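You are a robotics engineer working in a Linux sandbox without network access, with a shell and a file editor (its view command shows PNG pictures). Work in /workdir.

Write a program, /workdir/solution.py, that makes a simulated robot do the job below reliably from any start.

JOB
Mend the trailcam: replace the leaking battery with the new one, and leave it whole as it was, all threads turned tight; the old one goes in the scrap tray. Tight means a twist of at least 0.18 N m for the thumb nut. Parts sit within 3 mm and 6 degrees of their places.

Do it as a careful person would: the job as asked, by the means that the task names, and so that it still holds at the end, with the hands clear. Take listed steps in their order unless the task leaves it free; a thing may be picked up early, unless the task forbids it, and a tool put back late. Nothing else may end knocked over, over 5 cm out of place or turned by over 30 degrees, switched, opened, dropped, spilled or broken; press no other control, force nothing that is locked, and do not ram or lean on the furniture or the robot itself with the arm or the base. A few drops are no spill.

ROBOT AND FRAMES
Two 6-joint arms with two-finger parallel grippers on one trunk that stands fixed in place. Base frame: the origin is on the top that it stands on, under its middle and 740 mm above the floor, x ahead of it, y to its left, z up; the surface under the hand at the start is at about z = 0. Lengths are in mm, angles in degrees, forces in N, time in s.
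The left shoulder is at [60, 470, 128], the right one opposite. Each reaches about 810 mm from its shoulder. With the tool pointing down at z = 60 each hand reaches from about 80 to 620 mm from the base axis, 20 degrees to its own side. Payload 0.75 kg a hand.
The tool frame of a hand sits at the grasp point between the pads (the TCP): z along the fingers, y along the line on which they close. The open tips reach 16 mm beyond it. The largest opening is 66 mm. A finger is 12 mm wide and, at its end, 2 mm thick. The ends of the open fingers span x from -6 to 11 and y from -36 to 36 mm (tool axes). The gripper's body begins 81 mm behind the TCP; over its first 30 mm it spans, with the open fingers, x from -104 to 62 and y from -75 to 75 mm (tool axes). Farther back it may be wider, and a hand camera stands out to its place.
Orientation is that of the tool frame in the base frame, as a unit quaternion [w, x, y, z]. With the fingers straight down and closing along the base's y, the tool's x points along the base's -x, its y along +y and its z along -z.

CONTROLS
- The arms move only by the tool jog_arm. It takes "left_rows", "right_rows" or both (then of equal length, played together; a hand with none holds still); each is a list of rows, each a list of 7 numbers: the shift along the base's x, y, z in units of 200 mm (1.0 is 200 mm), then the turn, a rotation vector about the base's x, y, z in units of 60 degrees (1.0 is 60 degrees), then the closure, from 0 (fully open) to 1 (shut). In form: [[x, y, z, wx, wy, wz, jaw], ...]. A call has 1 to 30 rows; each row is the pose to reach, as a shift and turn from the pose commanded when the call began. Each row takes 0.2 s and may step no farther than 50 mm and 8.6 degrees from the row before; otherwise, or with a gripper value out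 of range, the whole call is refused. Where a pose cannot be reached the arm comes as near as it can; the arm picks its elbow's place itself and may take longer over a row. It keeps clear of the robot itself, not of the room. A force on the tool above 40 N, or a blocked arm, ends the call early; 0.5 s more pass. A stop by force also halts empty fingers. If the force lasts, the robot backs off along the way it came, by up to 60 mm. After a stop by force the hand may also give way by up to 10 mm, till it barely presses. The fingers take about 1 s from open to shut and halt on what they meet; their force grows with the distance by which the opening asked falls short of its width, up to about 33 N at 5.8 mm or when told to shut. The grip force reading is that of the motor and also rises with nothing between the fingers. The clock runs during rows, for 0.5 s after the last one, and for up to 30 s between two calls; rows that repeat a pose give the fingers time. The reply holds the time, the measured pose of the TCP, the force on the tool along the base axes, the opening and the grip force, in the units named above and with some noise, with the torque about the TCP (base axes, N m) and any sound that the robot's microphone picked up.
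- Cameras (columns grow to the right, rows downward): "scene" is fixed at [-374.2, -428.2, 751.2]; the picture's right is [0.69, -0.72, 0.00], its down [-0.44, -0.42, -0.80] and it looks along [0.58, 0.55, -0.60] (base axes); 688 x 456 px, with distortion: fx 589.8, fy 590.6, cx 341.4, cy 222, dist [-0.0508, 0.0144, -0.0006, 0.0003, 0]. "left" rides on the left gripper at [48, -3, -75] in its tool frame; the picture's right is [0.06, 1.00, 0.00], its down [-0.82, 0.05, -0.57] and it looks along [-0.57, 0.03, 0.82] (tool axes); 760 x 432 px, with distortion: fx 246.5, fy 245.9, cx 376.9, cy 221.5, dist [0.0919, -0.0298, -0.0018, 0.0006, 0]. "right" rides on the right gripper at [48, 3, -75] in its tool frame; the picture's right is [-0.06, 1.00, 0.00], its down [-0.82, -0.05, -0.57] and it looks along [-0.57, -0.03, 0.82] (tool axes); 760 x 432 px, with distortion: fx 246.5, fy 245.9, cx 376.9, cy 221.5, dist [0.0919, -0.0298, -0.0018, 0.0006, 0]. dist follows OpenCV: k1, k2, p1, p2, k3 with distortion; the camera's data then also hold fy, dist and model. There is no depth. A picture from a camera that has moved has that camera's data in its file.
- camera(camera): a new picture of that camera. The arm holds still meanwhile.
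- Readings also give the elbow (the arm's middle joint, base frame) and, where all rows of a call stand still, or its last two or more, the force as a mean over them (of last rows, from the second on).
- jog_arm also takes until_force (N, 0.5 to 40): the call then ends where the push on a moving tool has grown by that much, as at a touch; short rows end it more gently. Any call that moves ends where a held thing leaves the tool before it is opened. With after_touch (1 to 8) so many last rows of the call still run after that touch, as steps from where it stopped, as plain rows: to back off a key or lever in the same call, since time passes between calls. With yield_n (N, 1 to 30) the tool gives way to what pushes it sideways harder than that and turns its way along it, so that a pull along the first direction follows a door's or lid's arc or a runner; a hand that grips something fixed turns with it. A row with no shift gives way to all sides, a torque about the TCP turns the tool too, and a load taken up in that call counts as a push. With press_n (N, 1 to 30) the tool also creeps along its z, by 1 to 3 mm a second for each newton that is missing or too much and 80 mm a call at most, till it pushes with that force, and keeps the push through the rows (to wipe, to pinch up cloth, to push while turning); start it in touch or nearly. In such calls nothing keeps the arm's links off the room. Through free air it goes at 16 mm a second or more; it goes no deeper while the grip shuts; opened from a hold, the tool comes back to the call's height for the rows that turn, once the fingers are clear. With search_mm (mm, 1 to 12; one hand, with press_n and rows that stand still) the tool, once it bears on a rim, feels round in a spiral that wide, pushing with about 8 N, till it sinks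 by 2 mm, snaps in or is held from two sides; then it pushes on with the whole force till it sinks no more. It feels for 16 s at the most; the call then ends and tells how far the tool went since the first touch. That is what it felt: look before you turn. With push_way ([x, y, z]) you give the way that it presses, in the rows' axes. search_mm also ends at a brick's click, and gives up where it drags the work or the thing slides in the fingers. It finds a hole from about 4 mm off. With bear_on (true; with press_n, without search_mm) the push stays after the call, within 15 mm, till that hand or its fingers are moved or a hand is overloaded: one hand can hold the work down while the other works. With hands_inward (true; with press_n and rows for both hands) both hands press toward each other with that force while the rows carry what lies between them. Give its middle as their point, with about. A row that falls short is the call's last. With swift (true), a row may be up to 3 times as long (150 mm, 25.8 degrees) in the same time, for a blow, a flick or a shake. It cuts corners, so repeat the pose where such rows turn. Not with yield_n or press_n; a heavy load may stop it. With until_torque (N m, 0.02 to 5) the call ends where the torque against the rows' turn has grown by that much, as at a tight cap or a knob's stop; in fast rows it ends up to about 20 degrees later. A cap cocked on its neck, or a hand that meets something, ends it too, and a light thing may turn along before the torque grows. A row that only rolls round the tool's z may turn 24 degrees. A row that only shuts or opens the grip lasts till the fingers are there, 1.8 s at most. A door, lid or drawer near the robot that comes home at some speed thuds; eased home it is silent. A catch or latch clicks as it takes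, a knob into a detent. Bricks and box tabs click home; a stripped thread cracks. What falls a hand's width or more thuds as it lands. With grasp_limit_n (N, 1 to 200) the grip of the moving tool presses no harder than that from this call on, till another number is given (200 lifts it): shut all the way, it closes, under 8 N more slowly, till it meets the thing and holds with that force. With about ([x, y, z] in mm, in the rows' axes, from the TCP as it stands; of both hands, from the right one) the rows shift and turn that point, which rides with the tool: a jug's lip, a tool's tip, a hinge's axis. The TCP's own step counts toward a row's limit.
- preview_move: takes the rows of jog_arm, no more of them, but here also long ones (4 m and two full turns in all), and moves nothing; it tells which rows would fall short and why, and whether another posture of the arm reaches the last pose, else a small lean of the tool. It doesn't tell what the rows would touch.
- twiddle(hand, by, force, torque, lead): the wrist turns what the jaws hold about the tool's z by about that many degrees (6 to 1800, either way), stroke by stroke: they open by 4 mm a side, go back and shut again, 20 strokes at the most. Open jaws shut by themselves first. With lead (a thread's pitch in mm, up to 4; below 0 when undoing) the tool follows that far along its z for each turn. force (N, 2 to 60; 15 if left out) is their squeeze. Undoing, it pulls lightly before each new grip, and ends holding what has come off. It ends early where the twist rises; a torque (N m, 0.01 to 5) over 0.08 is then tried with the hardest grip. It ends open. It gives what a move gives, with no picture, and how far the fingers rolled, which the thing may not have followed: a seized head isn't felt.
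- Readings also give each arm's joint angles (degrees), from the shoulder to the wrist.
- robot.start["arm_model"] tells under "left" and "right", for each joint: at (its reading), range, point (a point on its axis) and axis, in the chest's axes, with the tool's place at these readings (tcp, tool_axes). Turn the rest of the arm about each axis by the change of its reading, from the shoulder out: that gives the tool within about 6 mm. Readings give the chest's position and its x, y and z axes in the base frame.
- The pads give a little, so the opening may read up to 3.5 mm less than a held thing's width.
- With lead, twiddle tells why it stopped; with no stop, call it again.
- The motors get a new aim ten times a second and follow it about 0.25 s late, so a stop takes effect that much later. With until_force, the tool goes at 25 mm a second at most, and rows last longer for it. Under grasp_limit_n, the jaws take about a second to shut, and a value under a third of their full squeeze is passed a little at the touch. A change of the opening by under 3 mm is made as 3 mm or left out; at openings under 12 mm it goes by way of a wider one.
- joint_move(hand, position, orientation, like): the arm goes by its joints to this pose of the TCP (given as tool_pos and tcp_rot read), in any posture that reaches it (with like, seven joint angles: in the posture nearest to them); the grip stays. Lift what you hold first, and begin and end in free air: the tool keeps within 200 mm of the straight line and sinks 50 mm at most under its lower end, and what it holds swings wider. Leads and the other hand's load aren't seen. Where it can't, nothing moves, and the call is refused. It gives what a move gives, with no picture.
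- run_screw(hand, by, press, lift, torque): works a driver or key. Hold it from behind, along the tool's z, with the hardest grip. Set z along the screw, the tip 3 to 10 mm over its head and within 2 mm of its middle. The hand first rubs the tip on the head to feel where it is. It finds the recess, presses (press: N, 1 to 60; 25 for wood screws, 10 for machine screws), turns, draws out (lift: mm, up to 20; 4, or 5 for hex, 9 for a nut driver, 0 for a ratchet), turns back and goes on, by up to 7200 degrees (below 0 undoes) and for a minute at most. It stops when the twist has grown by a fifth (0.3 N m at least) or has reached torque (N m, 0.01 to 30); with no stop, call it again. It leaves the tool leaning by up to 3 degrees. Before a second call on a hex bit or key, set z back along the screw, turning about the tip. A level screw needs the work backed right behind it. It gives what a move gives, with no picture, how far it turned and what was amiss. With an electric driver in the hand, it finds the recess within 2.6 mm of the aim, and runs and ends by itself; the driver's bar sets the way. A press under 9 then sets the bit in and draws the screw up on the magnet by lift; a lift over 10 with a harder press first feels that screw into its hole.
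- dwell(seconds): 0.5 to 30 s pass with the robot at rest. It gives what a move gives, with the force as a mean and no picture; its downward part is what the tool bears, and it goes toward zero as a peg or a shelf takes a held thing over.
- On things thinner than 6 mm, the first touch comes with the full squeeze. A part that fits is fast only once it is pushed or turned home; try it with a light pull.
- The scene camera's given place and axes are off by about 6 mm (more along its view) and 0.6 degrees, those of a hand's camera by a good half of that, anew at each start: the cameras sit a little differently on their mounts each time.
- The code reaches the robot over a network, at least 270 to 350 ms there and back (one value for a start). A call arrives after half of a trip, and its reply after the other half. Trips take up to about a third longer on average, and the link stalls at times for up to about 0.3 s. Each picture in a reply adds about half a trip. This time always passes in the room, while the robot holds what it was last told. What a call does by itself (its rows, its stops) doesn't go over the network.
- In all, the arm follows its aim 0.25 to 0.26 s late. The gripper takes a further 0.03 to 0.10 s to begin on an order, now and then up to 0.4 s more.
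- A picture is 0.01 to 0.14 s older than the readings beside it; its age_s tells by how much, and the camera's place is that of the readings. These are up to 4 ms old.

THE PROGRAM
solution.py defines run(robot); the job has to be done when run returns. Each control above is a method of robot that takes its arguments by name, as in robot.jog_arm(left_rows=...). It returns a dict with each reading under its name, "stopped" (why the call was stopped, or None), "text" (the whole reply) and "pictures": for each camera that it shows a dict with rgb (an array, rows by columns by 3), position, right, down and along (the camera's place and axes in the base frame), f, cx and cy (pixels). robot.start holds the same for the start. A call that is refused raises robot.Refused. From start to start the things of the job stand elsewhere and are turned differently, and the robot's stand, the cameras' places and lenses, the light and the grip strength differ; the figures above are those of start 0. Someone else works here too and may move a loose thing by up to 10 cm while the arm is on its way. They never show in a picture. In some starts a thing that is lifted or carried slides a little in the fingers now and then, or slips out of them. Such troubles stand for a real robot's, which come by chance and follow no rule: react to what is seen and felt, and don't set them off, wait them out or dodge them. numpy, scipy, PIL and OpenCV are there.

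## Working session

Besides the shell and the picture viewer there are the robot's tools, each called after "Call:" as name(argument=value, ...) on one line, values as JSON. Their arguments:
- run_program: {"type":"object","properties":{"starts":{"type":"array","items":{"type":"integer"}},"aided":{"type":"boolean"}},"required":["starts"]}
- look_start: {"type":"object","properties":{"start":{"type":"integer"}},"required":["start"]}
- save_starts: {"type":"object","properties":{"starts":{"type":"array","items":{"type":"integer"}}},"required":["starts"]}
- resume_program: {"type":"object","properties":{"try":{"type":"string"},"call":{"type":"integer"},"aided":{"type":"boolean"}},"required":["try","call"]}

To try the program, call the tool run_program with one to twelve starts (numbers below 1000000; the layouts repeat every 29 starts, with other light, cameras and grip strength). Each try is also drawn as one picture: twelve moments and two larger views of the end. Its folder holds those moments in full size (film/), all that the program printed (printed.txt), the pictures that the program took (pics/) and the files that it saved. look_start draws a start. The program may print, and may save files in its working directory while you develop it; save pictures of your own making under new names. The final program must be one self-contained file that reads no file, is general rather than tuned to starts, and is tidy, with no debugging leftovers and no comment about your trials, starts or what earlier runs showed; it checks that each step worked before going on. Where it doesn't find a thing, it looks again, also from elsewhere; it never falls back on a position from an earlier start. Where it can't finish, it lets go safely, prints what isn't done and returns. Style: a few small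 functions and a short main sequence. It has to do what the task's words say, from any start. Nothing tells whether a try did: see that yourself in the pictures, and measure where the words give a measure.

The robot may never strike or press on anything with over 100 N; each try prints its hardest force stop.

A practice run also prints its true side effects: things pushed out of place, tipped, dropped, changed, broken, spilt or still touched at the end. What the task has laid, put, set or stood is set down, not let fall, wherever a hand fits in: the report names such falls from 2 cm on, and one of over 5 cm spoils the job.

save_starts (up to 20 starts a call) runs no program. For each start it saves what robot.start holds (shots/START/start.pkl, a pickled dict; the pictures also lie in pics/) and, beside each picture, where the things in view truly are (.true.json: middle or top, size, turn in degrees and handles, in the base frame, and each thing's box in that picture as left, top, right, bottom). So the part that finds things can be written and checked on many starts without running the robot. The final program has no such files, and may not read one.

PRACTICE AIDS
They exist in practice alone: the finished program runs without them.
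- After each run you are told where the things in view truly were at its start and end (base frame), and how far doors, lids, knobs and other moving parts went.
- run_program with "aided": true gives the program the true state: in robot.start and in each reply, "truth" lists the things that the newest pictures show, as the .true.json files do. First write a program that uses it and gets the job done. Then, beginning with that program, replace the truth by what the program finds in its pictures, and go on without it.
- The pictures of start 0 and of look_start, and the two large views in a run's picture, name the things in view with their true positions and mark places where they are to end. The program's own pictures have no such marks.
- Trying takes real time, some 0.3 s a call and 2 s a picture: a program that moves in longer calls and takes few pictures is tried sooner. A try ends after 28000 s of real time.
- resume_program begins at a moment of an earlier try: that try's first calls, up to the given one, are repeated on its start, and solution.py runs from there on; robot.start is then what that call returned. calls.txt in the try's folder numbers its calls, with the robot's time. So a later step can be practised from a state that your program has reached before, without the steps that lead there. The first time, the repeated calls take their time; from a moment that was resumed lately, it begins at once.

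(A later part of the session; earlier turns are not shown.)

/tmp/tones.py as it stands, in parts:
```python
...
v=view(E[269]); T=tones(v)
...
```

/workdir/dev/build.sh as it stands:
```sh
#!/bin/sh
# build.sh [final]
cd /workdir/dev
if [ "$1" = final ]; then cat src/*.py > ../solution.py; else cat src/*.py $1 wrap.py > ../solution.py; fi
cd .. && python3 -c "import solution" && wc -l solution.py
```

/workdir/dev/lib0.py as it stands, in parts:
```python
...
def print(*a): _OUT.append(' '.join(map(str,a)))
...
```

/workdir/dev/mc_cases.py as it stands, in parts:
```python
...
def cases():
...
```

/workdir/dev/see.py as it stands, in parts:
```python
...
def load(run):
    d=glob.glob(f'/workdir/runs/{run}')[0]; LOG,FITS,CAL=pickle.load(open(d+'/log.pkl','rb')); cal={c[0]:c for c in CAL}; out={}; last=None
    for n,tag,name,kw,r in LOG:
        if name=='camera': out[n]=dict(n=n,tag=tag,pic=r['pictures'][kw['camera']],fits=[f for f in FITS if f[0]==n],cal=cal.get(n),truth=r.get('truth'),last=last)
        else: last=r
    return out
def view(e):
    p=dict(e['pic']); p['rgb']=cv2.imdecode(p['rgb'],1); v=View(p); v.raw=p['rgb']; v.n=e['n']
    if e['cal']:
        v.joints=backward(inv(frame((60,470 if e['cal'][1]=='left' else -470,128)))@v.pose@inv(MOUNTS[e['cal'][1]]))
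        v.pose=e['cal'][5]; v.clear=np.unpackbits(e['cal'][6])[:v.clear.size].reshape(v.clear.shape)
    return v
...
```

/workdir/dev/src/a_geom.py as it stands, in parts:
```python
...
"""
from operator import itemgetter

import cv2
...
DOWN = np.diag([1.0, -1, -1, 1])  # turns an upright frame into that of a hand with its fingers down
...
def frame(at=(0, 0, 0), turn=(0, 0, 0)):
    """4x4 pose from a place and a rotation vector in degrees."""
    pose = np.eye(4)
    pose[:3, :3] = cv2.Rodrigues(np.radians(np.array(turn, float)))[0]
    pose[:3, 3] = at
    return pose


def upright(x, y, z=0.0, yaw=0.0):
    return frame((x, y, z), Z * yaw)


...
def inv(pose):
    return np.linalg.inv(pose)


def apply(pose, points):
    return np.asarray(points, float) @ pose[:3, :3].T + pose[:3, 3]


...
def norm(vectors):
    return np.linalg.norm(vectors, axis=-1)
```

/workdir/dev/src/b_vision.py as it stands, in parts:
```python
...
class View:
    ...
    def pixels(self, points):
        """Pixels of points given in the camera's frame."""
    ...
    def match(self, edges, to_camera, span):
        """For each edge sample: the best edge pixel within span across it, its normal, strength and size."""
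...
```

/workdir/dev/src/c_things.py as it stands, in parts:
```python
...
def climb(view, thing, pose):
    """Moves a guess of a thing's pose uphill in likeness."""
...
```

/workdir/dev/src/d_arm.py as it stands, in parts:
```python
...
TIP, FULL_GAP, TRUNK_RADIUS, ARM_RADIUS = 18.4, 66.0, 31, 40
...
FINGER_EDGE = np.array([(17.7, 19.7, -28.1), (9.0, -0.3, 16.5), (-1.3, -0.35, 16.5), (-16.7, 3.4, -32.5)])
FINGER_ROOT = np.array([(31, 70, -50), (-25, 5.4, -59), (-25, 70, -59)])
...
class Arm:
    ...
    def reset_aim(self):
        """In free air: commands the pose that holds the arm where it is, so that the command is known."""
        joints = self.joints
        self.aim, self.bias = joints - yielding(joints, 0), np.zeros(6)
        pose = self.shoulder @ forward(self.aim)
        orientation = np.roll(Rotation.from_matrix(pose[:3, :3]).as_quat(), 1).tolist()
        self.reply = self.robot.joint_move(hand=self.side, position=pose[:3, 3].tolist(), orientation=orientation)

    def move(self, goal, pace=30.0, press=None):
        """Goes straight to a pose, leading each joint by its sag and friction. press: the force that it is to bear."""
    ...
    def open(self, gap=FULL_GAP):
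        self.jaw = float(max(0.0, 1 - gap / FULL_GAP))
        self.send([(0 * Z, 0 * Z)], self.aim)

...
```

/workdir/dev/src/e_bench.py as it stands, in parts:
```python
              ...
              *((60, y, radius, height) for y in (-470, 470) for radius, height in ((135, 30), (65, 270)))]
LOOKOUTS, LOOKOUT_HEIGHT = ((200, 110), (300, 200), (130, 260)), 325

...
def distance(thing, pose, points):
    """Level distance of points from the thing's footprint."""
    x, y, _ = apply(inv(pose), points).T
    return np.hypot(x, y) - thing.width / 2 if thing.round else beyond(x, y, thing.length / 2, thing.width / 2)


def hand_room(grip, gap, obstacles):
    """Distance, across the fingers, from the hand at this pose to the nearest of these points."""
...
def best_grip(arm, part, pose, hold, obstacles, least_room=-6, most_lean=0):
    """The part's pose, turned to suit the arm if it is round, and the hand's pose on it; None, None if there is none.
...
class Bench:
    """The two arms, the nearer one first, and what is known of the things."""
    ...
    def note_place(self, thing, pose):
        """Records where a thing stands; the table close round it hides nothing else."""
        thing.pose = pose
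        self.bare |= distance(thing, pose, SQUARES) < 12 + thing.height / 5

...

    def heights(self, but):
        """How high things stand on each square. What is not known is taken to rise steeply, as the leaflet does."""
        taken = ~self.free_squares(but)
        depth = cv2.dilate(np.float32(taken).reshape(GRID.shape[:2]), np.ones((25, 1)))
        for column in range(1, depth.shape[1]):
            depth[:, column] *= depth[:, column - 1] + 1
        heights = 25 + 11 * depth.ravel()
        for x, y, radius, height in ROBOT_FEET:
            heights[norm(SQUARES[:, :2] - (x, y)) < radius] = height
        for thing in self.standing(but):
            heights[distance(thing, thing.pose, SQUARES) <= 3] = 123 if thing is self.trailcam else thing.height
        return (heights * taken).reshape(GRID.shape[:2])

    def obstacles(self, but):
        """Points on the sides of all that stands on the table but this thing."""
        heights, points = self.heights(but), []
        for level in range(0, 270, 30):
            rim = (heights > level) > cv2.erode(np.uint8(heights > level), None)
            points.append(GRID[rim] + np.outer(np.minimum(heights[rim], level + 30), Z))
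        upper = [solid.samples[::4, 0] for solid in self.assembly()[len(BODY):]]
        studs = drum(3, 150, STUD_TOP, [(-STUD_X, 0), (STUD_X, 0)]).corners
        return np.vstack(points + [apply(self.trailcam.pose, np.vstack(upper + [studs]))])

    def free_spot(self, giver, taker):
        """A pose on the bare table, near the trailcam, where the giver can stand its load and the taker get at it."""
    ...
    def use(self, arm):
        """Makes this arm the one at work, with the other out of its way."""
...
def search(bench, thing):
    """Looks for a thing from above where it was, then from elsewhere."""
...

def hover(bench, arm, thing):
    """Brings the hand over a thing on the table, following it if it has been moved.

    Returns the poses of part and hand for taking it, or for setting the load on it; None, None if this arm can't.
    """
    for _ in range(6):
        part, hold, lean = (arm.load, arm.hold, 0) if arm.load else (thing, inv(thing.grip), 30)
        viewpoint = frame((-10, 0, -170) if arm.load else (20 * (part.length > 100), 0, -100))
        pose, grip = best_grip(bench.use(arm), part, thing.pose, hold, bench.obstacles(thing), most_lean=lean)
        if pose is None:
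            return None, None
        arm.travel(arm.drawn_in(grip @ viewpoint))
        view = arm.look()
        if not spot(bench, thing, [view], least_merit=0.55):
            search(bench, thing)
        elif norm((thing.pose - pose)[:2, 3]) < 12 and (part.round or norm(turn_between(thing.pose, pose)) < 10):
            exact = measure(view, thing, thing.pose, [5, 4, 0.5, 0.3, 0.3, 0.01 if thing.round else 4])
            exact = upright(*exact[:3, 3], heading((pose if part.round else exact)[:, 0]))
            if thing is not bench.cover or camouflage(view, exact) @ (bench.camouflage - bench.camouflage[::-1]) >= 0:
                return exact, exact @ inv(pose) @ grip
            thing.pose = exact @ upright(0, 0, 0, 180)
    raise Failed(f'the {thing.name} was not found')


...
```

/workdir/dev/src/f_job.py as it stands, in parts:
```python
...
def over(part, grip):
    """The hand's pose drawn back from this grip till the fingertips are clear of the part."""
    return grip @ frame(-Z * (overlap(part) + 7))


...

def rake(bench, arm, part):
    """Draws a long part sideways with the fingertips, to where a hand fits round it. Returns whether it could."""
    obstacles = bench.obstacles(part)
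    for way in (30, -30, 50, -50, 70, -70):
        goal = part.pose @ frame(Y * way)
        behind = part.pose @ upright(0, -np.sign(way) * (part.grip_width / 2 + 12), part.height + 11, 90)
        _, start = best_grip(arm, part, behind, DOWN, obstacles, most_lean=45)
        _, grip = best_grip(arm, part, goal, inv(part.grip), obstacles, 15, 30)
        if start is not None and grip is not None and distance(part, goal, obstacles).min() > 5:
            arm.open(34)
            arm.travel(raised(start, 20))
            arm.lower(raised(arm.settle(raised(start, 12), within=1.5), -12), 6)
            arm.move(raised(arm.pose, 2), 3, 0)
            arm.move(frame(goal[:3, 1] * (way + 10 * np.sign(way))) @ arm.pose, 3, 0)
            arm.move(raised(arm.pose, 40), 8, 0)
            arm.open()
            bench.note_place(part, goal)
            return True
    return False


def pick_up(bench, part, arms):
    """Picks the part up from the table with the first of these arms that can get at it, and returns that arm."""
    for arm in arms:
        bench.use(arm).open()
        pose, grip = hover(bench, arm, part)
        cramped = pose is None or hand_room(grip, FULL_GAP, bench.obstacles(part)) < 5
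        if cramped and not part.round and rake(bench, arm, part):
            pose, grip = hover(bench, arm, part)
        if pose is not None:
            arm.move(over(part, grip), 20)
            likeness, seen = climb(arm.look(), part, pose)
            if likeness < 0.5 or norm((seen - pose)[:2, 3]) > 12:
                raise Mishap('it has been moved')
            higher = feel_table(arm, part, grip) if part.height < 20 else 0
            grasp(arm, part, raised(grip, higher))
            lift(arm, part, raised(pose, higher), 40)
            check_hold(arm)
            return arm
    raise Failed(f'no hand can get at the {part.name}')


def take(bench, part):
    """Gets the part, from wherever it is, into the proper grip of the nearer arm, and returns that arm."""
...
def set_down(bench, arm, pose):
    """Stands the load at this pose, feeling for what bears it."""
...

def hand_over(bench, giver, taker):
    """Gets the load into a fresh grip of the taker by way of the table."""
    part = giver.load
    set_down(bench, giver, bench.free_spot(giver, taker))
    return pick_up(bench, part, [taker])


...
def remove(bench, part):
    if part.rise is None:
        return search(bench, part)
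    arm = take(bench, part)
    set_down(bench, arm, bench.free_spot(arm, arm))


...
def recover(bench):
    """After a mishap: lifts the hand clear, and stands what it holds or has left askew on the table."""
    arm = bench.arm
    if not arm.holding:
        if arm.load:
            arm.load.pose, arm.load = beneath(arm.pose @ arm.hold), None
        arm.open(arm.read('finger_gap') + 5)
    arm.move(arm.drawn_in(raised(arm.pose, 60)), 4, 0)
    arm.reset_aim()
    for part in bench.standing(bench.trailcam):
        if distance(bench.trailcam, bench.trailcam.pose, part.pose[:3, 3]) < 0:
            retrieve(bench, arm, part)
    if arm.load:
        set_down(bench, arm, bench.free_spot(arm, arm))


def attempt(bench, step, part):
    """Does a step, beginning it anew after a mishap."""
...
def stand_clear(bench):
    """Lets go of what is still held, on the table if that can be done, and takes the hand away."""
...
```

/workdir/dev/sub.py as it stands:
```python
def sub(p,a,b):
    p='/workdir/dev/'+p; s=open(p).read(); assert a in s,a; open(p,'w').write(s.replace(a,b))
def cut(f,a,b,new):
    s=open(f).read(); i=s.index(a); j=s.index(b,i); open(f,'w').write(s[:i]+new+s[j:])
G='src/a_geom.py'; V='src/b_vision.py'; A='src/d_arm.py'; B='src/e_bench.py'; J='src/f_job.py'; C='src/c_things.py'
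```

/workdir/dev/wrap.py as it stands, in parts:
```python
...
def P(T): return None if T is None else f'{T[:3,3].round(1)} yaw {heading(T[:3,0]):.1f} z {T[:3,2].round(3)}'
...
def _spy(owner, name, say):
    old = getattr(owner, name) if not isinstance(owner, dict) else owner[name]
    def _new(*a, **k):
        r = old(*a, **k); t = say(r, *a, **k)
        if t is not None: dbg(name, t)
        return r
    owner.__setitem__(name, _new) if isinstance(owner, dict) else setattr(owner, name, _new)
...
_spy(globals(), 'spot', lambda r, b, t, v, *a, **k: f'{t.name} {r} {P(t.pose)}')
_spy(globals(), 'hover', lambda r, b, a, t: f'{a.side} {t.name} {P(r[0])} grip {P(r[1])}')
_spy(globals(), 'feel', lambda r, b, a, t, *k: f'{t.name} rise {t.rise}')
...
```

```bash
cd /workdir/dev; cat > e_tmp.py <<'EOF'
from sub import *
sub(G, "from operator import itemgetter\n", "from itertools import product\nfrom operator import itemgetter\n")
sub(B, '''LOOKOUTS, LOOKOUT_HEIGHT =''', '''WARY, CLOSE = 25, -30  # margins on the height of unknown things: the usual one, and the one for want of room
LOOKOUTS, LOOKOUT_HEIGHT =''')
sub(B, "def heights(self, but):", "def heights(self, but, margin):")
sub(B, "heights = 25 + 11 * depth.ravel()", "heights = np.maximum(margin + 11 * depth.ravel(), 10)")
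sub(B, "def obstacles(self, but):", "def obstacles(self, but, margin=WARY):")
sub(B, "self.heights(but), []", "self.heights(but, margin), []")
sub(B, "def hover(bench, arm, thing):", "def hover(bench, arm, thing, margin=WARY):")
sub(B, "hold, bench.obstacles(thing), most_lean=lean)", "hold, bench.obstacles(thing, margin), most_lean=lean)")
cut('/workdir/dev/' + J, "def rake(", "        goal = part.pose @ frame(Y * way)", '''def rake(bench, arm, part, margin):
    """Draws a long part sideways with the fingertips, to where a hand fits round it. Returns whether it could."""
    obstacles = bench.obstacles(part, margin)
    for room, way in product((15, 5), (30, -30, 50, -50, 70, -70)):
''')
sub(J, "obstacles, 15, 30)", "obstacles, room, 30)")
cut('/workdir/dev/' + J, "def pick_up(", "            likeness, seen = climb", '''def make_room(bench, arm, part, margin):
    """Rakes the part free, or else lays aside a taller one that is close beside it. Returns whether it could."""
    if not part.round and rake(bench, arm, part, margin):
        return True
    sides = apply(part.pose, part.solids[0].samples[:, 0])
    for other in (bench.cover, *bench.nuts):
        if other.pose is not None and other.height > part.height and distance(other, other.pose, sides).min() < 40:
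            remove(bench, other)
            return True
    return False


def pick_up(bench, part, arms):
    """Picks the part up from the table with the first of these arms that can get at it, and returns that arm."""
    def cramped():
        return grip is None or hand_room(grip, FULL_GAP, bench.obstacles(part, margin)) < 5
    for margin, arm in product((WARY, CLOSE), arms):
        bench.use(arm).open()
        pose, grip = hover(bench, arm, part, margin)
        if cramped() and make_room(bench, arm, part, margin):
            bench.use(arm).open()
            pose, grip = hover(bench, arm, part, margin)
        if pose is not None:
            if cramped():
                arm.open(part.grip_width + 20)
            arm.move(over(part, grip), 20)
''')
EOF
python3 e_tmp.py; grep -n "def remove" -A8 src/f_job.py; cat t_moved2.py
```

```text
339:def remove(bench, part):
340-    if part.rise is None:
341-        return search(bench, part)
342-    arm = take(bench, part)
343-    set_down(bench, arm, bench.free_spot(arm, arm))
344-
345-
346-def scrap(bench, cell):
347-    if cell.rise == 0:
import glob, pickle, re, collections
exec(''.join(open(f).read() for f in sorted(glob.glob('/workdir/dev/src/*.py'))))
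np.set_printoptions(precision=2, suppress=True, linewidth=200)
class R: start = None
res = collections.defaultdict(list)
for run, n, (name, pose), pic, cam, clear in pickle.load(open('/tmp/moved.pkl', 'rb')):
    pic['rgb'] = cv2.imdecode(pic['rgb'], 1); v = View(pic); v.pose = cam; v.clear = np.unpackbits(clear).reshape(v.clear.shape)
    part = [p for p in Bench(R).parts if p.name == name][0]
    if name == 'leaking battery': continue
    if v.likeness(part, pose) < 0.2: continue
    for s in ((0, 0), (8, 0), (-8, 0), (15, 0), (-15, 0), (30, 0), (-30, 0), (60, 0), (-60, 0), (0, 6), (0, 12)):
        p = pose @ upright(*s); l = v.likeness(part, p); b, q = climb(v, part, p)
        res[name, s].append((l, b - l, norm((q - p)[:2, 3])))
for k, r in res.items():
    r = np.array(r); print(k, len(r), 'like', np.percentile(r[:, 0], [0, 50, 100]), 'gain', np.percentile(r[:, 1], [0, 50, 100]), 'shift', np.percentile(r[:, 2], [0, 10, 50, 90, 100]))
```

```bash
cd /workdir/dev; cat > e_tmp.py <<'EOF'
from sub import *
sub(J, "            remove(bench, other)\n", "            lay_aside(bench, take(bench, other))\n")
sub(J, '''    arm = take(bench, part)
    set_down(bench, arm, bench.free_spot(arm, arm))
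''', '''    lay_aside(bench, take(bench, part))
''')
sub(J, '''    if arm.load:
        set_down(bench, arm, bench.free_spot(arm, arm))
''', '''    if arm.load:
        lay_aside(bench, arm)
''')
sub(J, '''def hand_over(''', '''def lay_aside(bench, arm):
    set_down(bench, arm, bench.free_spot(arm, arm))


def hand_over(''')
EOF
python3 e_tmp.py
cat > t_narrow.py <<'EOF'
from see import *
import collections
class R: start = None
res = collections.defaultdict(list)
for d in sorted(glob.glob('/workdir/runs/051_*')):
    E = load(d.split('/')[-1]); name = None
    for line in open(d + '/out.txt'):
        m = re.search(r'# hover (\w+) (.*?) \[(.*?)\] yaw (\S+)', line)
        if m: name, pose = m[2], upright(*map(float, m[3].split()), float(m[4]))
        m = re.match(r'(\d+) \S*pick_up/look PICTURE', line)
        if m:
            e = E[int(m[1])]; v = view(e); part = [p for p in Bench(R).parts if p.name == name][0]
            a = climb(v, part, pose)
            for side in (-1, 1):
                corners = (np.vstack([FINGER_EDGE, FINGER_ROOT]) + Y * (part.grip_width + 20) / 2) * (1, side, 1)
                hull = cv2.convexHull(np.int32(v.pixels(apply(inv(e['cal'][4]), corners))))
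                cv2.fillConvexPoly(v.clear, hull, 0); cv2.polylines(v.clear, [hull], True, 0, 7)
            b = climb(v, part, pose)
            res[name].append((a[0], b[0], norm((a[1] - pose)[:2, 3]), norm((b[1] - pose)[:2, 3])))
for k, r in res.items(): print(k); print(np.array(r).T)
EOF
export OMP_NUM_THREADS=1 OPENBLAS_NUM_THREADS=1; python3 t_narrow.py
cat > t_mc4.py <<'EOF'
from mc_cases import *
from collections import Counter
def can_rake(b, arm, part, obstacles):
    for room, way in product((15, 5), (30, -30, 50, -50, 70, -70)):
        goal = part.pose @ frame(Y * way)
        behind = part.pose @ upright(0, -np.sign(way) * (part.grip_width / 2 + 12), part.height + 11, 90)
        _, start = best_grip(arm, part, behind, DOWN, obstacles, most_lean=45)
        _, grip = best_grip(arm, part, goal, inv(part.grip), obstacles, room, 30)
        if start is not None and grip is not None and distance(part, goal, obstacles).min() > 5: return True
def outcome(b, p):
    for m, a in product((WARY, CLOSE), b.arms):
        ob = b.obstacles(p, m); q, g = best_grip(a, p, p.pose, inv(p.grip), ob, most_lean=30); s = f' {m} {a.side}'
        if q is not None and hand_room(g, FULL_GAP, ob) >= 5: return 'ok' + s
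        if not p.round and can_rake(b, a, p, ob): return 'rake' + s
        sides = apply(p.pose, p.solids[0].samples[:, 0])
        for o in (b.cover, *b.nuts):
            if o.pose is not None and o.height > p.height and distance(o, o.pose, sides).min() < 40:
                o.pose = None; return 'neighbour, ' + outcome(b, p)
        if q is not None: return 'cramped' + s
    return 'FAIL'
c = Counter()
for name, b, p in cases():
    o = outcome(b, p); c[p.name, o] += 1
    if 'FAIL' in o: print(name, o)
for k in sorted(c.items()): print(k)
EOF
python3 t_mc4.py
```

```text
new battery
[[0.87 0.86 0.92 0.88 0.86 0.   0.78 0.9  0.8  0.86 0.94 0.93 0.88 0.87 0.92 0.87 0.85 0.86 0.87 0.88]
 [0.87 0.86 0.92 0.88 0.86 0.   0.78 0.9  0.8  0.86 0.94 0.93 0.88 0.87 0.92 0.87 0.85 0.86 0.87 0.88]
 [1.41 1.5  1.   1.   0.5  0.   1.5  1.   1.5  1.5  0.   1.8  1.   1.5  1.   1.5  1.5  1.5  1.8  2.  ]
 [1.41 1.5  1.   1.   0.5  0.   1.5  1.   1.5  1.5  0.   1.8  1.   1.5  1.   1.5  1.5  1.5  1.8  2.  ]]
contact bar
[[0.93 0.96 0.94 0.92 0.93 0.96 0.93 0.92 0.96 0.93 0.96 0.91]
 [0.93 0.96 0.94 0.92 0.93 0.96 0.93 0.92 0.96 0.93 0.96 0.91]
 [3.   1.   2.25 1.8  2.   1.5  0.5  0.5  1.   0.5  1.   4.  ]
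 [3.   1.   2.25 1.8  2.   1.5  0.5  0.5  1.   0.5  1.   4.  ]]
cover
[[ 0.85  0.84  0.86  0.86  0.87  0.84  0.86  0.87  0.88  0.88  0.    0.82  0.86  0.87]
 [ 0.85  0.84  0.86  0.86  0.87  0.84  0.86  0.87  0.88  0.88  0.    0.82  0.86  0.87]
 [ 0.    2.06  8.5   1.5   3.    6.    3.5   3.    2.    4.   22.63  0.    2.24  3.5 ]
 [ 0.    2.06  8.5   1.5   3.    6.    3.5   3.    2.    4.   22.63  0.    2.24  3.5 ]]
thumb nut
[[0.87 0.89 0.9  0.85 0.86 0.86 0.89 0.9  0.92 0.9  0.91 0.91 0.92 0.84 0.85 0.85 0.92 0.86 0.85 0.   0.87 0.87 0.87 0.87 0.86 0.91 0.87]
 [0.87 0.89 0.9  0.85 0.86 0.86 0.89 0.9  0.92 0.9  0.91 0.91 0.92 0.84 0.85 0.85 0.92 0.86 0.85 0.   0.87 0.87 0.87 0.87 0.86 0.91 0.87]
 [0.   0.   0.   1.41 1.   1.   1.   1.   0.   0.   1.   0.   0.   1.5  1.5  1.   0.   1.   0.5  0.   1.   1.5  0.5  1.   1.   0.   0.  ]
 [0.   0.   0.   1.41 1.   1.   1.   1.   0.   0.   1.   0.   0.   1.5  1.5  1.   0.   1.   0.5  0.   1.   1.5  0.5  1.   1.   0.   0.  ]]
31 t bar [344. 564.] -93 else FAIL
31 cover [464. 131.] 178 else FAIL
35 t bar [371. 170.] -126 scrap FAIL
36 t bar [ 35. 102.] -2 else FAIL
36 t bar [ 36. 115.] 6 else FAIL
36 t bar [ 72. 106.] 0 trail FAIL
36 t bar [-16. 102.] 6 else FAIL
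36 t bar [78. 67.] 0 trail FAIL
36 t bar [79. 72.] -7 trail FAIL
38 t bar [372. 544.] -85 else FAIL
38 t bar [386. 549.] -89 else FAIL
38 t bar [389. 558.] -92 else FAIL
42 t bar [179. 503.] -96 else FAIL
42 cover [424. 133.] 179 else FAIL
42 cover [431. 133.] -179 else FAIL
42 cover [445. 129.] 177 else FAIL
42 cover [447. 105.] 179 else FAIL
42 cover [454. 132.] -179 else FAIL
43 t bar [174. 459.] 97 else FAIL
43 t bar [327. 479.] 88 else FAIL
43 cover [450.  96.] -174 else FAIL
43 cover [461.  99.] -174 else FAIL
44 t bar [142. 259.] 53 scrap FAIL
46 t bar [167. 412.] 60 else FAIL
46 t bar [294. 349.] 59 scrap FAIL
46 t bar [333. 409.] 61 scrap neighbour, FAIL
50 t bar [427.  82.] 89 else FAIL
50 t bar [444.  67.] 93 else FAIL
55 t bar [ 45. 104.] -5 trail FAIL
55 t bar [ 70. 109.] 1 trail FAIL
55 t bar [39. 79.] -7 else FAIL
55 t bar [39. 93.] -7 else FAIL
55 t bar [54. 79.] -4 trail FAIL
56 cover [170. 641.] -91 else FAIL
56 b nut [170. 210.] 30 scrap FAIL
56 b nut [172. 210.] 29 scrap FAIL
(('contact bar', 'FAIL'), 24)
(('contact bar', 'cramped -30 left'), 18)
(('contact bar', 'cramped 25 left'), 1)
(('contact bar', 'neighbour, FAIL'), 1)
(('contact bar', 'neighbour, ok 25 left'), 3)
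(('contact bar', 'rake -30 left'), 9)
(('contact bar', 'rake 25 left'), 2)
(('cover', 'FAIL'), 9)
(('cover', 'cramped -30 left'), 1)
(('cover', 'cramped 25 left'), 1)
(('cover', 'ok -30 left'), 15)
(('cover', 'rake -30 left'), 6)
(('thumb nut', 'FAIL'), 2)
(('thumb nut', 'cramped -30 left'), 2)
```

```bash
cd /workdir/dev; cat > e_tmp.py <<'EOF'
from sub import *
cut('/workdir/dev/' + J, "    def cramped():", "            arm.move(over(part, grip), 20)", '''    for margin, arm in product((WARY, CLOSE), arms):
        bench.use(arm).open()
        pose, grip = hover(bench, arm, part, margin)
        cramped = pose is None or hand_room(grip, part.grip_width + 20, bench.obstacles(part, margin)) < 5
        if cramped and make_room(bench, arm, part, margin):
            pose, grip = hover(bench, arm, part, margin)
        if pose is not None:
            arm.open(part.grip_width + 20)
''')
sub('wrap.py', "lambda r, b, a, t: f'{a.side} {t.name} {P(r[0])} grip", "lambda r, b, a, t, *m: f'{a.side} {t.name} {m} {P(r[0])} grip")
open('wrap.py', 'a').write("_spy(globals(), 'make_room', lambda r, b, a, p, m: f'{p.name} {m} {r}')\n")
EOF
python3 e_tmp.py; ./build.sh; cat src/*.py | awk 'length>120'; grep -n "^def rake" -A58 src/f_job.py
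```

```text
1536 solution.py
79:def rake(bench, arm, part, margin):
80-    """Draws a long part sideways with the fingertips, to where a hand fits round it. Returns whether it could."""
81-    obstacles = bench.obstacles(part, margin)
82-    for room, way in product((15, 5), (30, -30, 50, -50, 70, -70)):
83-        goal = part.pose @ frame(Y * way)
84-        behind = part.pose @ upright(0, -np.sign(way) * (part.grip_width / 2 + 12), part.height + 11, 90)
85-        _, start = best_grip(arm, part, behind, DOWN, obstacles, most_lean=45)
86-        _, grip = best_grip(arm, part, goal, inv(part.grip), obstacles, room, 30)
87-        if start is not None and grip is not None and distance(part, goal, obstacles).min() > 5:
88-            arm.open(34)
89-            arm.travel(raised(start, 20))
90-            arm.lower(raised(arm.settle(raised(start, 12), within=1.5), -12), 6)
91-            arm.move(raised(arm.pose, 2), 3, 0)
92-            arm.move(frame(goal[:3, 1] * (way + 10 * np.sign(way))) @ arm.pose, 3, 0)
93-            arm.move(raised(arm.pose, 40), 8, 0)
94-            arm.open()
95-            bench.note_place(part, goal)
96-            return True
97-    return False
98-
99-
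100-def make_room(bench, arm, part, margin):
101-    """Rakes the part free, or else lays aside a taller one that is close beside it. Returns whether it could."""
102-    if not part.round and rake(bench, arm, part, margin):
103-        return True
104-    sides = apply(part.pose, part.solids[0].samples[:, 0])
105-    for other in (bench.cover, *bench.nuts):
106-        if other.pose is not None and other.height > part.height and distance(other, other.pose, sides).min() < 40:
107-            lay_aside(bench, take(bench, other))
108-            return True
109-    return False
110-
111-
112-def pick_up(bench, part, arms):
113-    """Picks the part up from the table with the first of these arms that can get at it, and returns that arm."""
114-    for margin, arm in product((WARY, CLOSE), arms):
115-        bench.use(arm).open()
116-        pose, grip = hover(bench, arm, part, margin)
117-        cramped = pose is None or hand_room(grip, part.grip_width + 20, bench.obstacles(part, margin)) < 5
118-        if cramped and make_room(bench, arm, part, margin):
119-            pose, grip = hover(bench, arm, part, margin)
120-        if pose is not None:
121-            arm.open(part.grip_width + 20)
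122-            arm.move(over(part, grip), 20)
123-            likeness, seen = climb(arm.look(), part, pose)
124-            if likeness < 0.5 or norm((seen - pose)[:2, 3]) > 12:
125-                raise Mishap('it has been moved')
126-            higher = feel_table(arm, part, grip) if part.height < 20 else 0
127-            grasp(arm, part, raised(grip, higher))
128-            lift(arm, part, raised(pose, higher), 40)
129-            check_hold(arm)
130-            return arm
131-    raise Failed(f'no hand can get at the {part.name}')
132-
133-
134-def take(bench, part):
135-    """Gets the part, from wherever it is, into the proper grip of the nearer arm, and returns that arm."""
136-    nearer = bench.arms[0]
137-    if part.rise is not None:
```

Call:
run_program(starts=[195,190,188,173])

```text
start 195: the program ran to its end; ended at 1720 s after 828 calls; force stops 0; side effects: none; picture: runs/053_start195/film.png
truly, at the start (base frame, mm): new battery middle [191.0, 223.0, 25.0], turned -26.0 degrees; top cover middle [140.0, 70.0, 145.0], turned -90.0 degrees; thumb nut middle [140.0, 126.0, 174.0], turned -90.0 degrees; thumb nut middle [140.0, 14.0, 174.0], turned -90.0 degrees; cam scrap top [58.0, 230.0, 4.0], turned -90.0 degrees; leaflet middle [369.0, 355.0, 133.0], turned -102.0 degrees; mug middle [498.0, -443.0, 48.0], turned -60.0 degrees; scrap tray middle [58.0, 230.0, 13.0], turned -90.0 degrees
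truly, at the end (base frame, mm): top cover middle [140.0, 70.0, 145.0], turned -90.0 degrees; thumb nut middle [140.0, 126.0, 174.0], turned 130.0 degrees; thumb nut middle [140.0, 14.0, 174.0], turned 122.0 degrees; leaking battery middle [60.0, 228.0, 29.0], turned -109.0 degrees; cam scrap top [58.0, 229.0, 4.0], turned -90.0 degrees; leaflet middle [369.0, 355.0, 133.0], turned -102.0 degrees; mug middle [498.0, -443.0, 48.0], turned -60.0 degrees; scrap tray middle [58.0, 229.0, 13.0], turned -90.0 degrees
fit new battery: it has been moved
The trailcam is mended.

start 190: the program ran to its end; ended at 1439 s after 680 calls; force stops 0; side effects: none; picture: runs/053_start190/film.png
truly, at the start (base frame, mm): new battery middle [173.0, 59.0, 25.0], turned 43.0 degrees; top cover middle [290.0, 120.0, 145.0], turned -90.0 degrees; thumb nut middle [290.0, 176.0, 174.0], turned -90.0 degrees; thumb nut middle [290.0, 64.0, 174.0], turned -90.0 degrees; cam scrap top [283.0, 287.0, 4.0], turned -134.0 degrees; scrap tray middle [283.0, 287.0, 13.0], turned -134.0 degrees; leaflet middle [625.0, 410.0, 133.0], turned -84.0 degrees
truly, at the end (base frame, mm): top cover middle [290.0, 120.0, 145.0], turned -90.0 degrees; thumb nut middle [290.0, 176.0, 174.0], turned 134.0 degrees; thumb nut middle [290.0, 64.0, 174.0], turned 99.0 degrees; leaking battery middle [284.0, 287.0, 29.0], turned -18.0 degrees; cam scrap top [283.0, 287.0, 4.0], turned -134.0 degrees; scrap tray middle [283.0, 287.0, 13.0], turned -134.0 degrees; leaflet middle [625.0, 410.0, 133.0], turned -84.0 degrees
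fit contact bar: it has been moved
The trailcam is mended.

start 188: the program ran to its end; ended at 1465 s after 687 calls; force stops 0; side effects: none; picture: runs/053_start188/film.png
truly, at the start (base frame, mm): new battery middle [271.0, 184.0, 25.0], turned -102.0 degrees; top cover middle [140.0, 70.0, 145.0], turned -90.0 degrees; thumb nut middle [140.0, 126.0, 174.0], turned -90.0 degrees; thumb nut middle [140.0, 14.0, 174.0], turned -90.0 degrees; cam scrap top [177.0, 230.0, 4.0], turned 64.0 degrees; leaflet middle [432.0, 361.0, 133.0], turned -92.0 degrees; mug middle [498.0, -443.0, 48.0], turned -60.0 degrees; scrap tray middle [177.0, 230.0, 13.0], turned 64.0 degrees
truly, at the end (base frame, mm): contact bar middle [141.0, 70.0, 153.0], turned -90.0 degrees; top cover middle [139.0, 70.0, 145.0], turned -90.0 degrees; thumb nut middle [140.0, 126.0, 174.0], turned 100.0 degrees; thumb nut middle [140.0, 14.0, 174.0], turned 107.0 degrees; leaking battery middle [179.0, 227.0, 29.0], turned -46.0 degrees; cam scrap top [178.0, 229.0, 4.0], turned 64.0 degrees; leaflet middle [432.0, 361.0, 133.0], turned -92.0 degrees; mug middle [498.0, -443.0, 48.0], turned -60.0 degrees; scrap tray middle [178.0, 229.0, 13.0], turned 64.0 degrees
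The trailcam is mended.

start 173: the program ran to its end; ended at 1651 s after 763 calls; force stops 1, the hardest at 40 N; side effects: none; picture: runs/053_start173/film.png
truly, at the start (base frame, mm): new battery middle [165.0, -163.0, 25.0], turned -155.0 degrees; top cover middle [190.0, 120.0, 145.0], turned -90.0 degrees; thumb nut middle [190.0, 176.0, 174.0], turned -90.0 degrees; thumb nut middle [190.0, 64.0, 174.0], turned -90.0 degrees; cam scrap top [138.0, 281.0, 4.0], turned -62.0 degrees; leaflet middle [488.0, 403.0, 133.0], turned -81.0 degrees; scrap tray middle [138.0, 281.0, 13.0], turned -62.0 degrees; mug middle [548.0, -393.0, 48.0], turned -60.0 degrees
truly, at the end (base frame, mm): top cover middle [189.0, 121.0, 145.0], turned -90.0 degrees; thumb nut middle [190.0, 176.0, 174.0], turned 116.0 degrees; thumb nut middle [190.0, 64.0, 174.0], turned 122.0 degrees; leaking battery middle [139.0, 282.0, 29.0], turned -1.0 degrees; cam scrap top [138.0, 280.0, 4.0], turned -62.0 degrees; leaflet middle [488.0, 403.0, 133.0], turned -81.0 degrees; scrap tray middle [138.0, 280.0, 13.0], turned -62.0 degrees; mug middle [548.0, -393.0, 48.0], turned -60.0 degrees
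remove contact bar: stopped in row 1 (left hand): the force on the tool passed its limit at 40 N (the readings are from after the stop); the commanded pose is now the measured one
The trailcam is mended.
```

```bash
cd /workdir/runs; grep -n "make_room" 053_*/out.txt | grep '#'; n=$(grep -n "PRINT remove" 053_start173/out.txt | cut -d: -f1); sed -n "$((n-40)),$((n+25))p" 053_start173/out.txt | cut -c1-230
```

```text
      # move to [287.8 451.8  50.8] err [-0.8  0.3  0.3] dq [ 0.15 -0.08  0.01 -0.13  0.26  0.13] press None
225 remove/lay_aside/set_down/lower/move t=499.8 l p=[281.3, 456.4, 44.5] j7=-93.1 F=[1.5, -1.5, -6.0] Tz=-0.02 gap=50.8/32.8 
      # move to [287.8 451.8  49.2] err [-1.3  0.1 -0.6] dq [-0.11 -0.09  0.23  0.17 -0.03 -0.08] press 0.0
226 remove/lay_aside/set_down/lower/move t=501.9 l p=[283.2, 456.7, 42.9] j7=-93.0 F=[3.5, 0.3, -1.3] Tz=0.05 gap=50.8/32.7 
      # move to [287.8 451.8  46.8] err [0.6 0.4 0.3] dq [ 0.07 -0.13  0.05  0.07 -0.22 -0.17] press 0.0
227 remove/lay_aside/set_down/lower/move t=504.0 l p=[283.2, 455.9, 40.3] j7=-93.0 F=[3.2, 0.3, -3.1] Tz=0.0 gap=50.8/33.1 
      # move to [287.8 451.8  45.2] err [ 0.7 -0.3 -0.8] dq [-0.13  0.27 -0.08  0.08 -0.17 -0.05] press 0.0
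228 remove/lay_aside/set_down/lower/move t=506.1 l p=[282.9, 455.8, 38.2] j7=-93.0 F=[7.6, -1.0, -3.6] Tz=-0.04 gap=50.8/32.8 
      # move to [287.8 451.8  42.6] err [ 0.4 -0.4 -0.3] dq [-0.15  0.14 -0.08  0.09 -0.04 -0.17] press 0.0
229 remove/lay_aside/set_down/lower/move t=508.2 l p=[283.4, 455.5, 37.1] j7=-92.8 F=[1.1, -0.7, -2.4] Tz=0.06 gap=50.8/32.3 
      # move to [287.8 451.8  40.5] err [ 0.9 -0.6  0.8] dq [-0.28 -0.18 -0.01  0.2  -0.19 -0.3 ] press 0.0
230 remove/lay_aside/set_down/lower/move t=510.3 l p=[284.1, 455.5, 37.0] j7=-93.2 F=[2.0, -1.2, 1.9] Tz=0.0 gap=50.8/33.0 
      # move to [287.8 451.8  39.3] err [ 1.7 -0.6  1.8] dq [-0.2  -0.38 -0.08  0.1  -0.16 -0.17] press 0.2
231 remove/lay_aside/set_down/lower/move t=512.4 l p=[284.1, 455.5, 37.0] j7=-93.2 F=[-4.2, -0.5, 5.1] Tz=0.06 gap=50.8/33.3 
      # move to [287.8 451.8  38.7] err [ 1.7 -0.6  2.5] dq [-0.05 -0.48 -0.14 -0.1   0.    0.1 ] press 1.9
232 remove/lay_aside/set_down/lower/move t=514.5 l p=[284.2, 455.5, 36.9] j7=-93.1 F=[-1.1, -0.3, 8.2] Tz=0.06 gap=50.8/32.8 
      # move to [287.8 451.8  38.2] err [ 1.8 -0.6  2.9] dq [-0.12 -0.58 -0.15  0.01  0.02 -0.04] press 4.7
      # lower left 2.3
233 remove/lay_aside/set_down/move t=516.2 l p=[284.3, 455.5, 37.0] j7=-93.1 F=[5.0, 0.2, 1.4] Tz=-0.05 gap=50.8/32.3 
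      # move to [289.5 451.2  41.1] err [ 0.1 -0.   0.1] dq [ 0.    0.   -0.03  0.    0.03  0.  ] press 0
234 remove/lay_aside/set_down/let_go/open t=517.8 l p=[284.7, 455.5, 36.8] j7=-93.1 F=[6.0, -0.6, -0.5] Tz=-0.06 gap=65.9/0.1 
235 remove/lay_aside/set_down/let_go/move t=520.7 l p=[285.4, 456.1, 71.2] j7=-92.6 F=[-0.6, 0.3, -1.0] Tz=0.04 gap=65.9/0.1 
      # move to [290.  451.2  74.4] err [-0.1 -0.3  1.2] dq [-0.12 -0.39  0.08  0.08 -0.02 -0.21] press None
236 remove/take/take_off/travel/move t=523.2 l p=[287.7, 460.4, 209.4] j7=-92.2 F=[-3.3, -0.1, -3.0] Tz=-0.02 gap=65.9/0.0 
      # move to [289.9 451.  213.4] err [-0.9  1.6  0.7] dq [ 0.39 -0.41  0.19  0.   -0.09  0.1 ] press None
237 remove/take/take_off/travel/move t=526.7 l p=[232.0, 261.1, 208.9] j7=-44.0 F=[-5.1, 6.3, -3.8] Tz=-0.04 gap=65.9/0.1 
238 remove/take/take_off/travel/move t=530.0 l p=[193.5, 122.5, 212.1] j7=-25.8 F=[-1.4, 1.6, -1.0] Tz=0.01 gap=65.9/0.1 
      # move to [186.3 118.1 213.4] err [ 0.3 -1.2  0.5] dq [-0.09  0.21 -0.36  0.13  0.12  0.03] press None
239 remove/take/take_off/travel/move t=531.8 l p=[193.5, 123.2, 184.2] j7=-25.8 F=[-0.6, 0.0, 0.5] Tz=0.0 gap=65.9/0.1 
      # move to [186.3 118.1 184.9] err [ 0.5 -0.6  1.1] dq [ 0.06 -0.02 -0.19 -0.03 -0.01  0.08] press None
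240 remove/take/take_off/grasp/open t=533.3 l p=[193.4, 123.1, 184.2] j7=-25.7 F=[0.7, 0.1, 0.5] Tz=0.01 gap=33.8/0.0 
241 take/take_off/grasp/settle/move t=535.0 l p=[191.9, 123.6, 183.3] j7=-25.8 F=[0.0, 2.4, 0.4] Tz=0.02 gap=33.8/0.1 
      # move to [186.3 118.1 184.9] err [-1.1 -0.2  0.2] dq [-0.1  -0.04  0.01 -0.12  0.03 -0.07] press None
      # settle bias [-0.05  0.08  0.04  0.05 -0.21 -0.03] slack [0.17 0.41 0.44 0.08 0.19 0.13]
242 remove/take/take_off/grasp/move t=537.1 l p=[193.3, 122.4, 169.6] j7=-25.7 F=[0.2, -1.0, 0.1] Tz=-0.02 gap=33.8/0.0 
      # move to [186.3 118.1 171. ] err [ 0.5 -1.5  0.4] dq [ 0.08  0.1  -0.2  -0.17 -0.17  0.07] press None
243 take/take_off/grasp/settle/move t=538.8 l p=[192.7, 123.9, 168.1] j7=-25.7 F=[-0.8, 0.9, -2.4] Tz=-0.02 gap=33.8/0.0 
      # move to [186.3 118.1 171. ] err [-0.1 -0.  -1.1] dq [-0.02  0.06  0.15 -0.   -0.16 -0.05] press None
      # settle bias [-0.05  0.05  0.06  0.1  -0.11 -0.03] slack [0.17 0.39 0.45 0.11 0.19 0.13]
244 take/take_off/grasp/close_on/shut t=540.3 l p=[192.5, 123.9, 169.0] j7=-25.4 F=[0.2, -1.7, 2.1] Tz=0.02 gap=13.0/32.9 {'stopped': 'stopped in row 1 (left hand): the force on the tool passed its limit at 40 N (the readings are 
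PRINT remove contact bar: stopped in row 1 (left hand): the force on the tool passed its limit at 40 N (the readings are from after the stop); the commanded pose is now the measured one
245 recover/open t=541.5 l p=[192.7, 123.7, 168.9] j7=-25.6 F=[0.5, -3.3, 1.0] Tz=0.04 gap=17.6/0.0 {'stops so far': '1, the hardest at 40 N'}
246 recover/move t=546.3 l p=[194.1, 121.2, 232.9] j7=-25.9 F=[0.6, 0.2, -3.2] Tz=-0.01 gap=17.6/0.1 {'stops so far': '1, the hardest at 40 N'}
      # move to [186.2 117.9 230.7] err [ 0.9 -2.2  4.1] dq [ 0.   -0.02 -0.75  0.03  0.04  0.46] press 0
247 recover/reset_aim t=547.4 l p=[193.9, 122.1, 233.1] j7=-25.9 F=[-0.2, 0.1, 0.8] Tz=-0.04 gap=17.6/0.1 {'stops so far': '1, the hardest at 40 N'}
248 remove/take/take_off/travel/move t=549.2 l p=[192.5, 123.8, 184.4] j7=-25.6 F=[0.8, -1.8, 1.7] Tz=0.03 gap=17.6/0.0 {'stops so far': '1, the hardest at 40 N'}
      # move to [186.3 118.1 184.9] err [-0.5 -0.   1.3] dq [-0.17 -0.14 -0.07  0.18  0.08 -0.17] press None
249 remove/take/take_off/grasp/open t=550.5 l p=[192.7, 123.6, 184.3] j7=-25.6 F=[0.7, -2.4, 0.3] Tz=0.0 gap=33.8/0.0 {'stops so far': '1, the hardest at 40 N'}
250 take/take_off/grasp/settle/move t=552.2 l p=[193.7, 124.2, 182.8] j7=-26.0 F=[1.8, -3.7, 2.8] Tz=-0.01 gap=33.8/0.0 {'stops so far': '1, the hardest at 40 N'}
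      # move to [186.3 118.1 184.9] err [ 0.8  0.3 -0.3] dq [ 0.22 -0.11  0.19 -0.18 -0.24  0.18] press None
      # settle bias [-0.02  0.07 -0.04 -0.   -0.03 -0.  ] slack [0.16 0.44 0.42 0.11 0.21 0.1 ]
251 remove/take/take_off/grasp/move t=554.4 l p=[193.1, 123.5, 169.0] j7=-26.0 F=[1.1, -2.3, 1.9] Tz=0.0 gap=33.8/0.0 {'stops so far': '1, the hardest at 40 N'}
      # move to [186.4 118.2 171. ] err [ 0.2 -0.5 -0.2] dq [-0.02 -0.02  0.05  0.06 -0.22 -0.07] press None
252 take/take_off/grasp/settle/move t=556.1 l p=[193.2, 123.6, 169.1] j7=-25.7 F=[0.1, 1.7, -1.3] Tz=0.0 gap=33.8/0.0 {'stops so far': '1, the hardest at 40 N'}
      # move to [186.3 118.1 171. ] err [ 0.4 -0.3 -0.1] dq [-0.03 -0.1   0.15  0.13 -0.33 -0.09] press None
      # settle bias [-0.01  0.11 -0.1  -0.06  0.14  0.04] slack [0.15 0.46 0.44 0.1  0.23 0.1 ]
253 take/take_off/grasp/close_on/shut t=557.6 l p=[193.0, 124.0, 169.2] j7=-25.7 F=[-1.2, 3.7, -0.1] Tz=-0.02 gap=13.0/32.6 {'stops so far': '1, the hardest at 40 N'}
254 remove/take/take_off/lift/move t=561.2 l p=[193.3, 122.9, 206.4] j7=-25.7 F=[1.3, -2.0, -0.2] Tz=0.04 gap=13.0/33.4 {'stops so far': '1, the hardest at 40 N'}
      # move to [186.5 118.2 209. ] err [-0.  -0.9 -0.8] dq [ 0.    0.31 -0.24 -0.1   0.14  0.06] press 0
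255 remove/lay_aside/set_down/travel/move t=563.7 l p=[193.1, 123.3, 216.7] j7=-25.7 F=[-2.0, 5.3, -4.1] Tz=0.03 gap=13.0/33.2 {'stops so far': '1, the hardest at 40 N'}
      # move to [186.4 117.3 219. ] err [-0.3  0.5 -0.5] dq [-0.03  0.07  0.01  0.02  0.18 -0.07] press None
256 remove/lay_aside/set_down/travel/move t=566.6 l p=[60.7, 200.2, 216.1] j7=-3.4 F=[0.5, -1.5, -1.4] Tz=-0.02 gap=13.0/32.8 {'stops so far': '1, the hardest at 40 N'}
      # move to [ 54.2 198.1 219. ] err [-0.2 -0.7 -1.6] dq [-0.05  0.3   0.02  0.   -0.09  0.13] press None
257 remove/lay_aside/set_down/travel/move t=569.6 l p=[60.0, 202.3, 64.0] j7=-2.8 F=[0.5, 3.9, -1.7] Tz=0.04 gap=13.0/32.8 {'stops so far': '1, the hardest at 40 N'}
      # move to [ 54.2 198.1  64. ] err [-0.5  0.3  1.1] dq [-0.13 -0.13 -0.11  0.02  0.33 -0.36] press None
258 remove/lay_aside/set_down/check_hold/look PICTURE left
```

```bash
cd /workdir/dev; cat > x_near.py <<'EOF'


def run(robot):
    bench = Bench(robot)
    for arm in bench.arms:
        arm.reset_aim()
    bench.note_place(bench.trailcam, upright(140, 70, 0, 90))
    bench.note_place(bench.tray, upright(58, 229, 0, -90))
    for p, pose in ((bench.nuts[0], upright(231, 614)), (bench.nuts[1], upright(175, 300)), (bench.cover, upright(268, 26, 0, 92)),
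                    (bench.bar, upright(311, 60, 0, 92)), (bench.cells[1], upright(59, 230, 4))):
        p.rise = None
        bench.note_place(p, pose)
    bench.new_cell.rise = 0
    bench.camouflage = np.zeros(39 * 23)
    arm = bench.use(bench.arms[0])
    attempt(bench, fit, bench.bar)
    attempt(bench, fit, bench.cover)
    stand_clear(bench)
EOF
./build.sh x_near.py; grep -n "scrap/\|set_down/let_go/move" ../runs/053_start173/out.txt | cut -c1-120 | head -8; grep -m1 "# survey" ../runs/053_start173/out.txt
```

```text
1554 solution.py
338:127 remove/lay_aside/set_down/let_go/move t=277.0 l p=[287.5, 312.5, 43.6] j7=-9.9 F=[-0.8, -0.4, -3.1] Tz=-0.01 gap
481:208 remove/lay_aside/set_down/let_go/move t=459.6 l p=[345.7, 134.3, 42.2] j7=-4.7 F=[-0.2, -0.1, -0.8] Tz=-0.02 gap
541:235 remove/lay_aside/set_down/let_go/move t=520.7 l p=[285.4, 456.1, 71.2] j7=-92.6 F=[-0.6, 0.3, -1.0] Tz=0.04 gap=
608:268 remove/lay_aside/set_down/let_go/move t=590.3 l p=[61.4, 200.8, 41.9] j7=-3.0 F=[-0.4, -6.7, -0.1] Tz=0.02 gap=2
610:269 scrap/check_leak/travel/move t=593.0 l p=[61.0, 199.8, 212.6] j7=-3.2 F=[-0.4, 2.3, -2.4] Tz=0.04 gap=27.7/0.1 {
612:270 scrap/check_leak/travel/move t=597.4 l p=[193.0, 123.9, 213.6] j7=64.4 F=[-2.3, 6.9, -3.7] Tz=0.0 gap=27.7/0.0 {
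614:271 scrap/check_leak/look PICTURE left
615:272 scrap/take/take_off/travel/move t=602.3 l p=[193.8, 119.9, 212.4] j7=-25.7 F=[0.4, -2.6, 1.2] Tz=0.01 gap=27.7/0
      # survey left [186.3 118.1   0. ] yaw 88.8 z [0. 0. 1.] [ 0.    0.   -0.85  0.94  0.06 -0.   -0.64 -1.07 -0.3  -1.09 -0.56 -4.59  0.13 -0.04  0.   -0.08 -0.16 -0.07]
```

Call:
resume_program(try="052_start195", call=396)

```text
start 195: the program ran to its end; ended at 1770 s after 491 calls; force stops 0; side effects: none; picture: runs/054_start195/film.png
truly, at the start (base frame, mm): new battery middle [191.0, 223.0, 25.0], turned -26.0 degrees; top cover middle [140.0, 70.0, 145.0], turned -90.0 degrees; thumb nut middle [140.0, 126.0, 174.0], turned -90.0 degrees; thumb nut middle [140.0, 14.0, 174.0], turned -90.0 degrees; cam scrap top [58.0, 230.0, 4.0], turned -90.0 degrees; leaflet middle [369.0, 355.0, 133.0], turned -102.0 degrees; mug middle [498.0, -443.0, 48.0], turned -60.0 degrees; scrap tray middle [58.0, 230.0, 13.0], turned -90.0 degrees
truly, at the end (base frame, mm): contact bar middle [140.0, 70.0, 153.0], turned -90.0 degrees; top cover middle [140.0, 69.0, 145.0], turned -90.0 degrees; thumb nut middle [169.0, 293.0, 9.0], turned -14.0 degrees; thumb nut middle [231.0, 614.0, 9.0], turned -26.0 degrees; leaking battery middle [59.0, 230.0, 29.0], turned -103.0 degrees; cam scrap top [58.0, 229.0, 4.0], turned -90.0 degrees; scrap tray middle [58.0, 229.0, 13.0], turned -90.0 degrees; mug middle [498.0, -443.0, 48.0], turned -60.0 degrees; leaflet middle [369.0, 355.0, 133.0], turned -102.0 degrees
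fit cover: it does not sit in its place
fit cover: it does not sit in its place
fit cover: it has shifted in the fingers
fit cover: it does not sit in its place
fit cover: it does not sit in its place
Traceback (most recent call last):
  File "solution.py", line 1540, in run
    try: _run(_Robot(robot))
         ~~~~^^^^^^^^^^^^^^^
  File "solution.py", line 1462, in run
    attempt(bench, fit, bench.cover)
    ~~~~~~~^^^^^^^^^^^^^^^^^^^^^^^^^
  File "solution.py", line 1418, in attempt
    raise Failed(f'the {part.name} could not be handled')
<run_path>.Failed: the cover could not be handled
```

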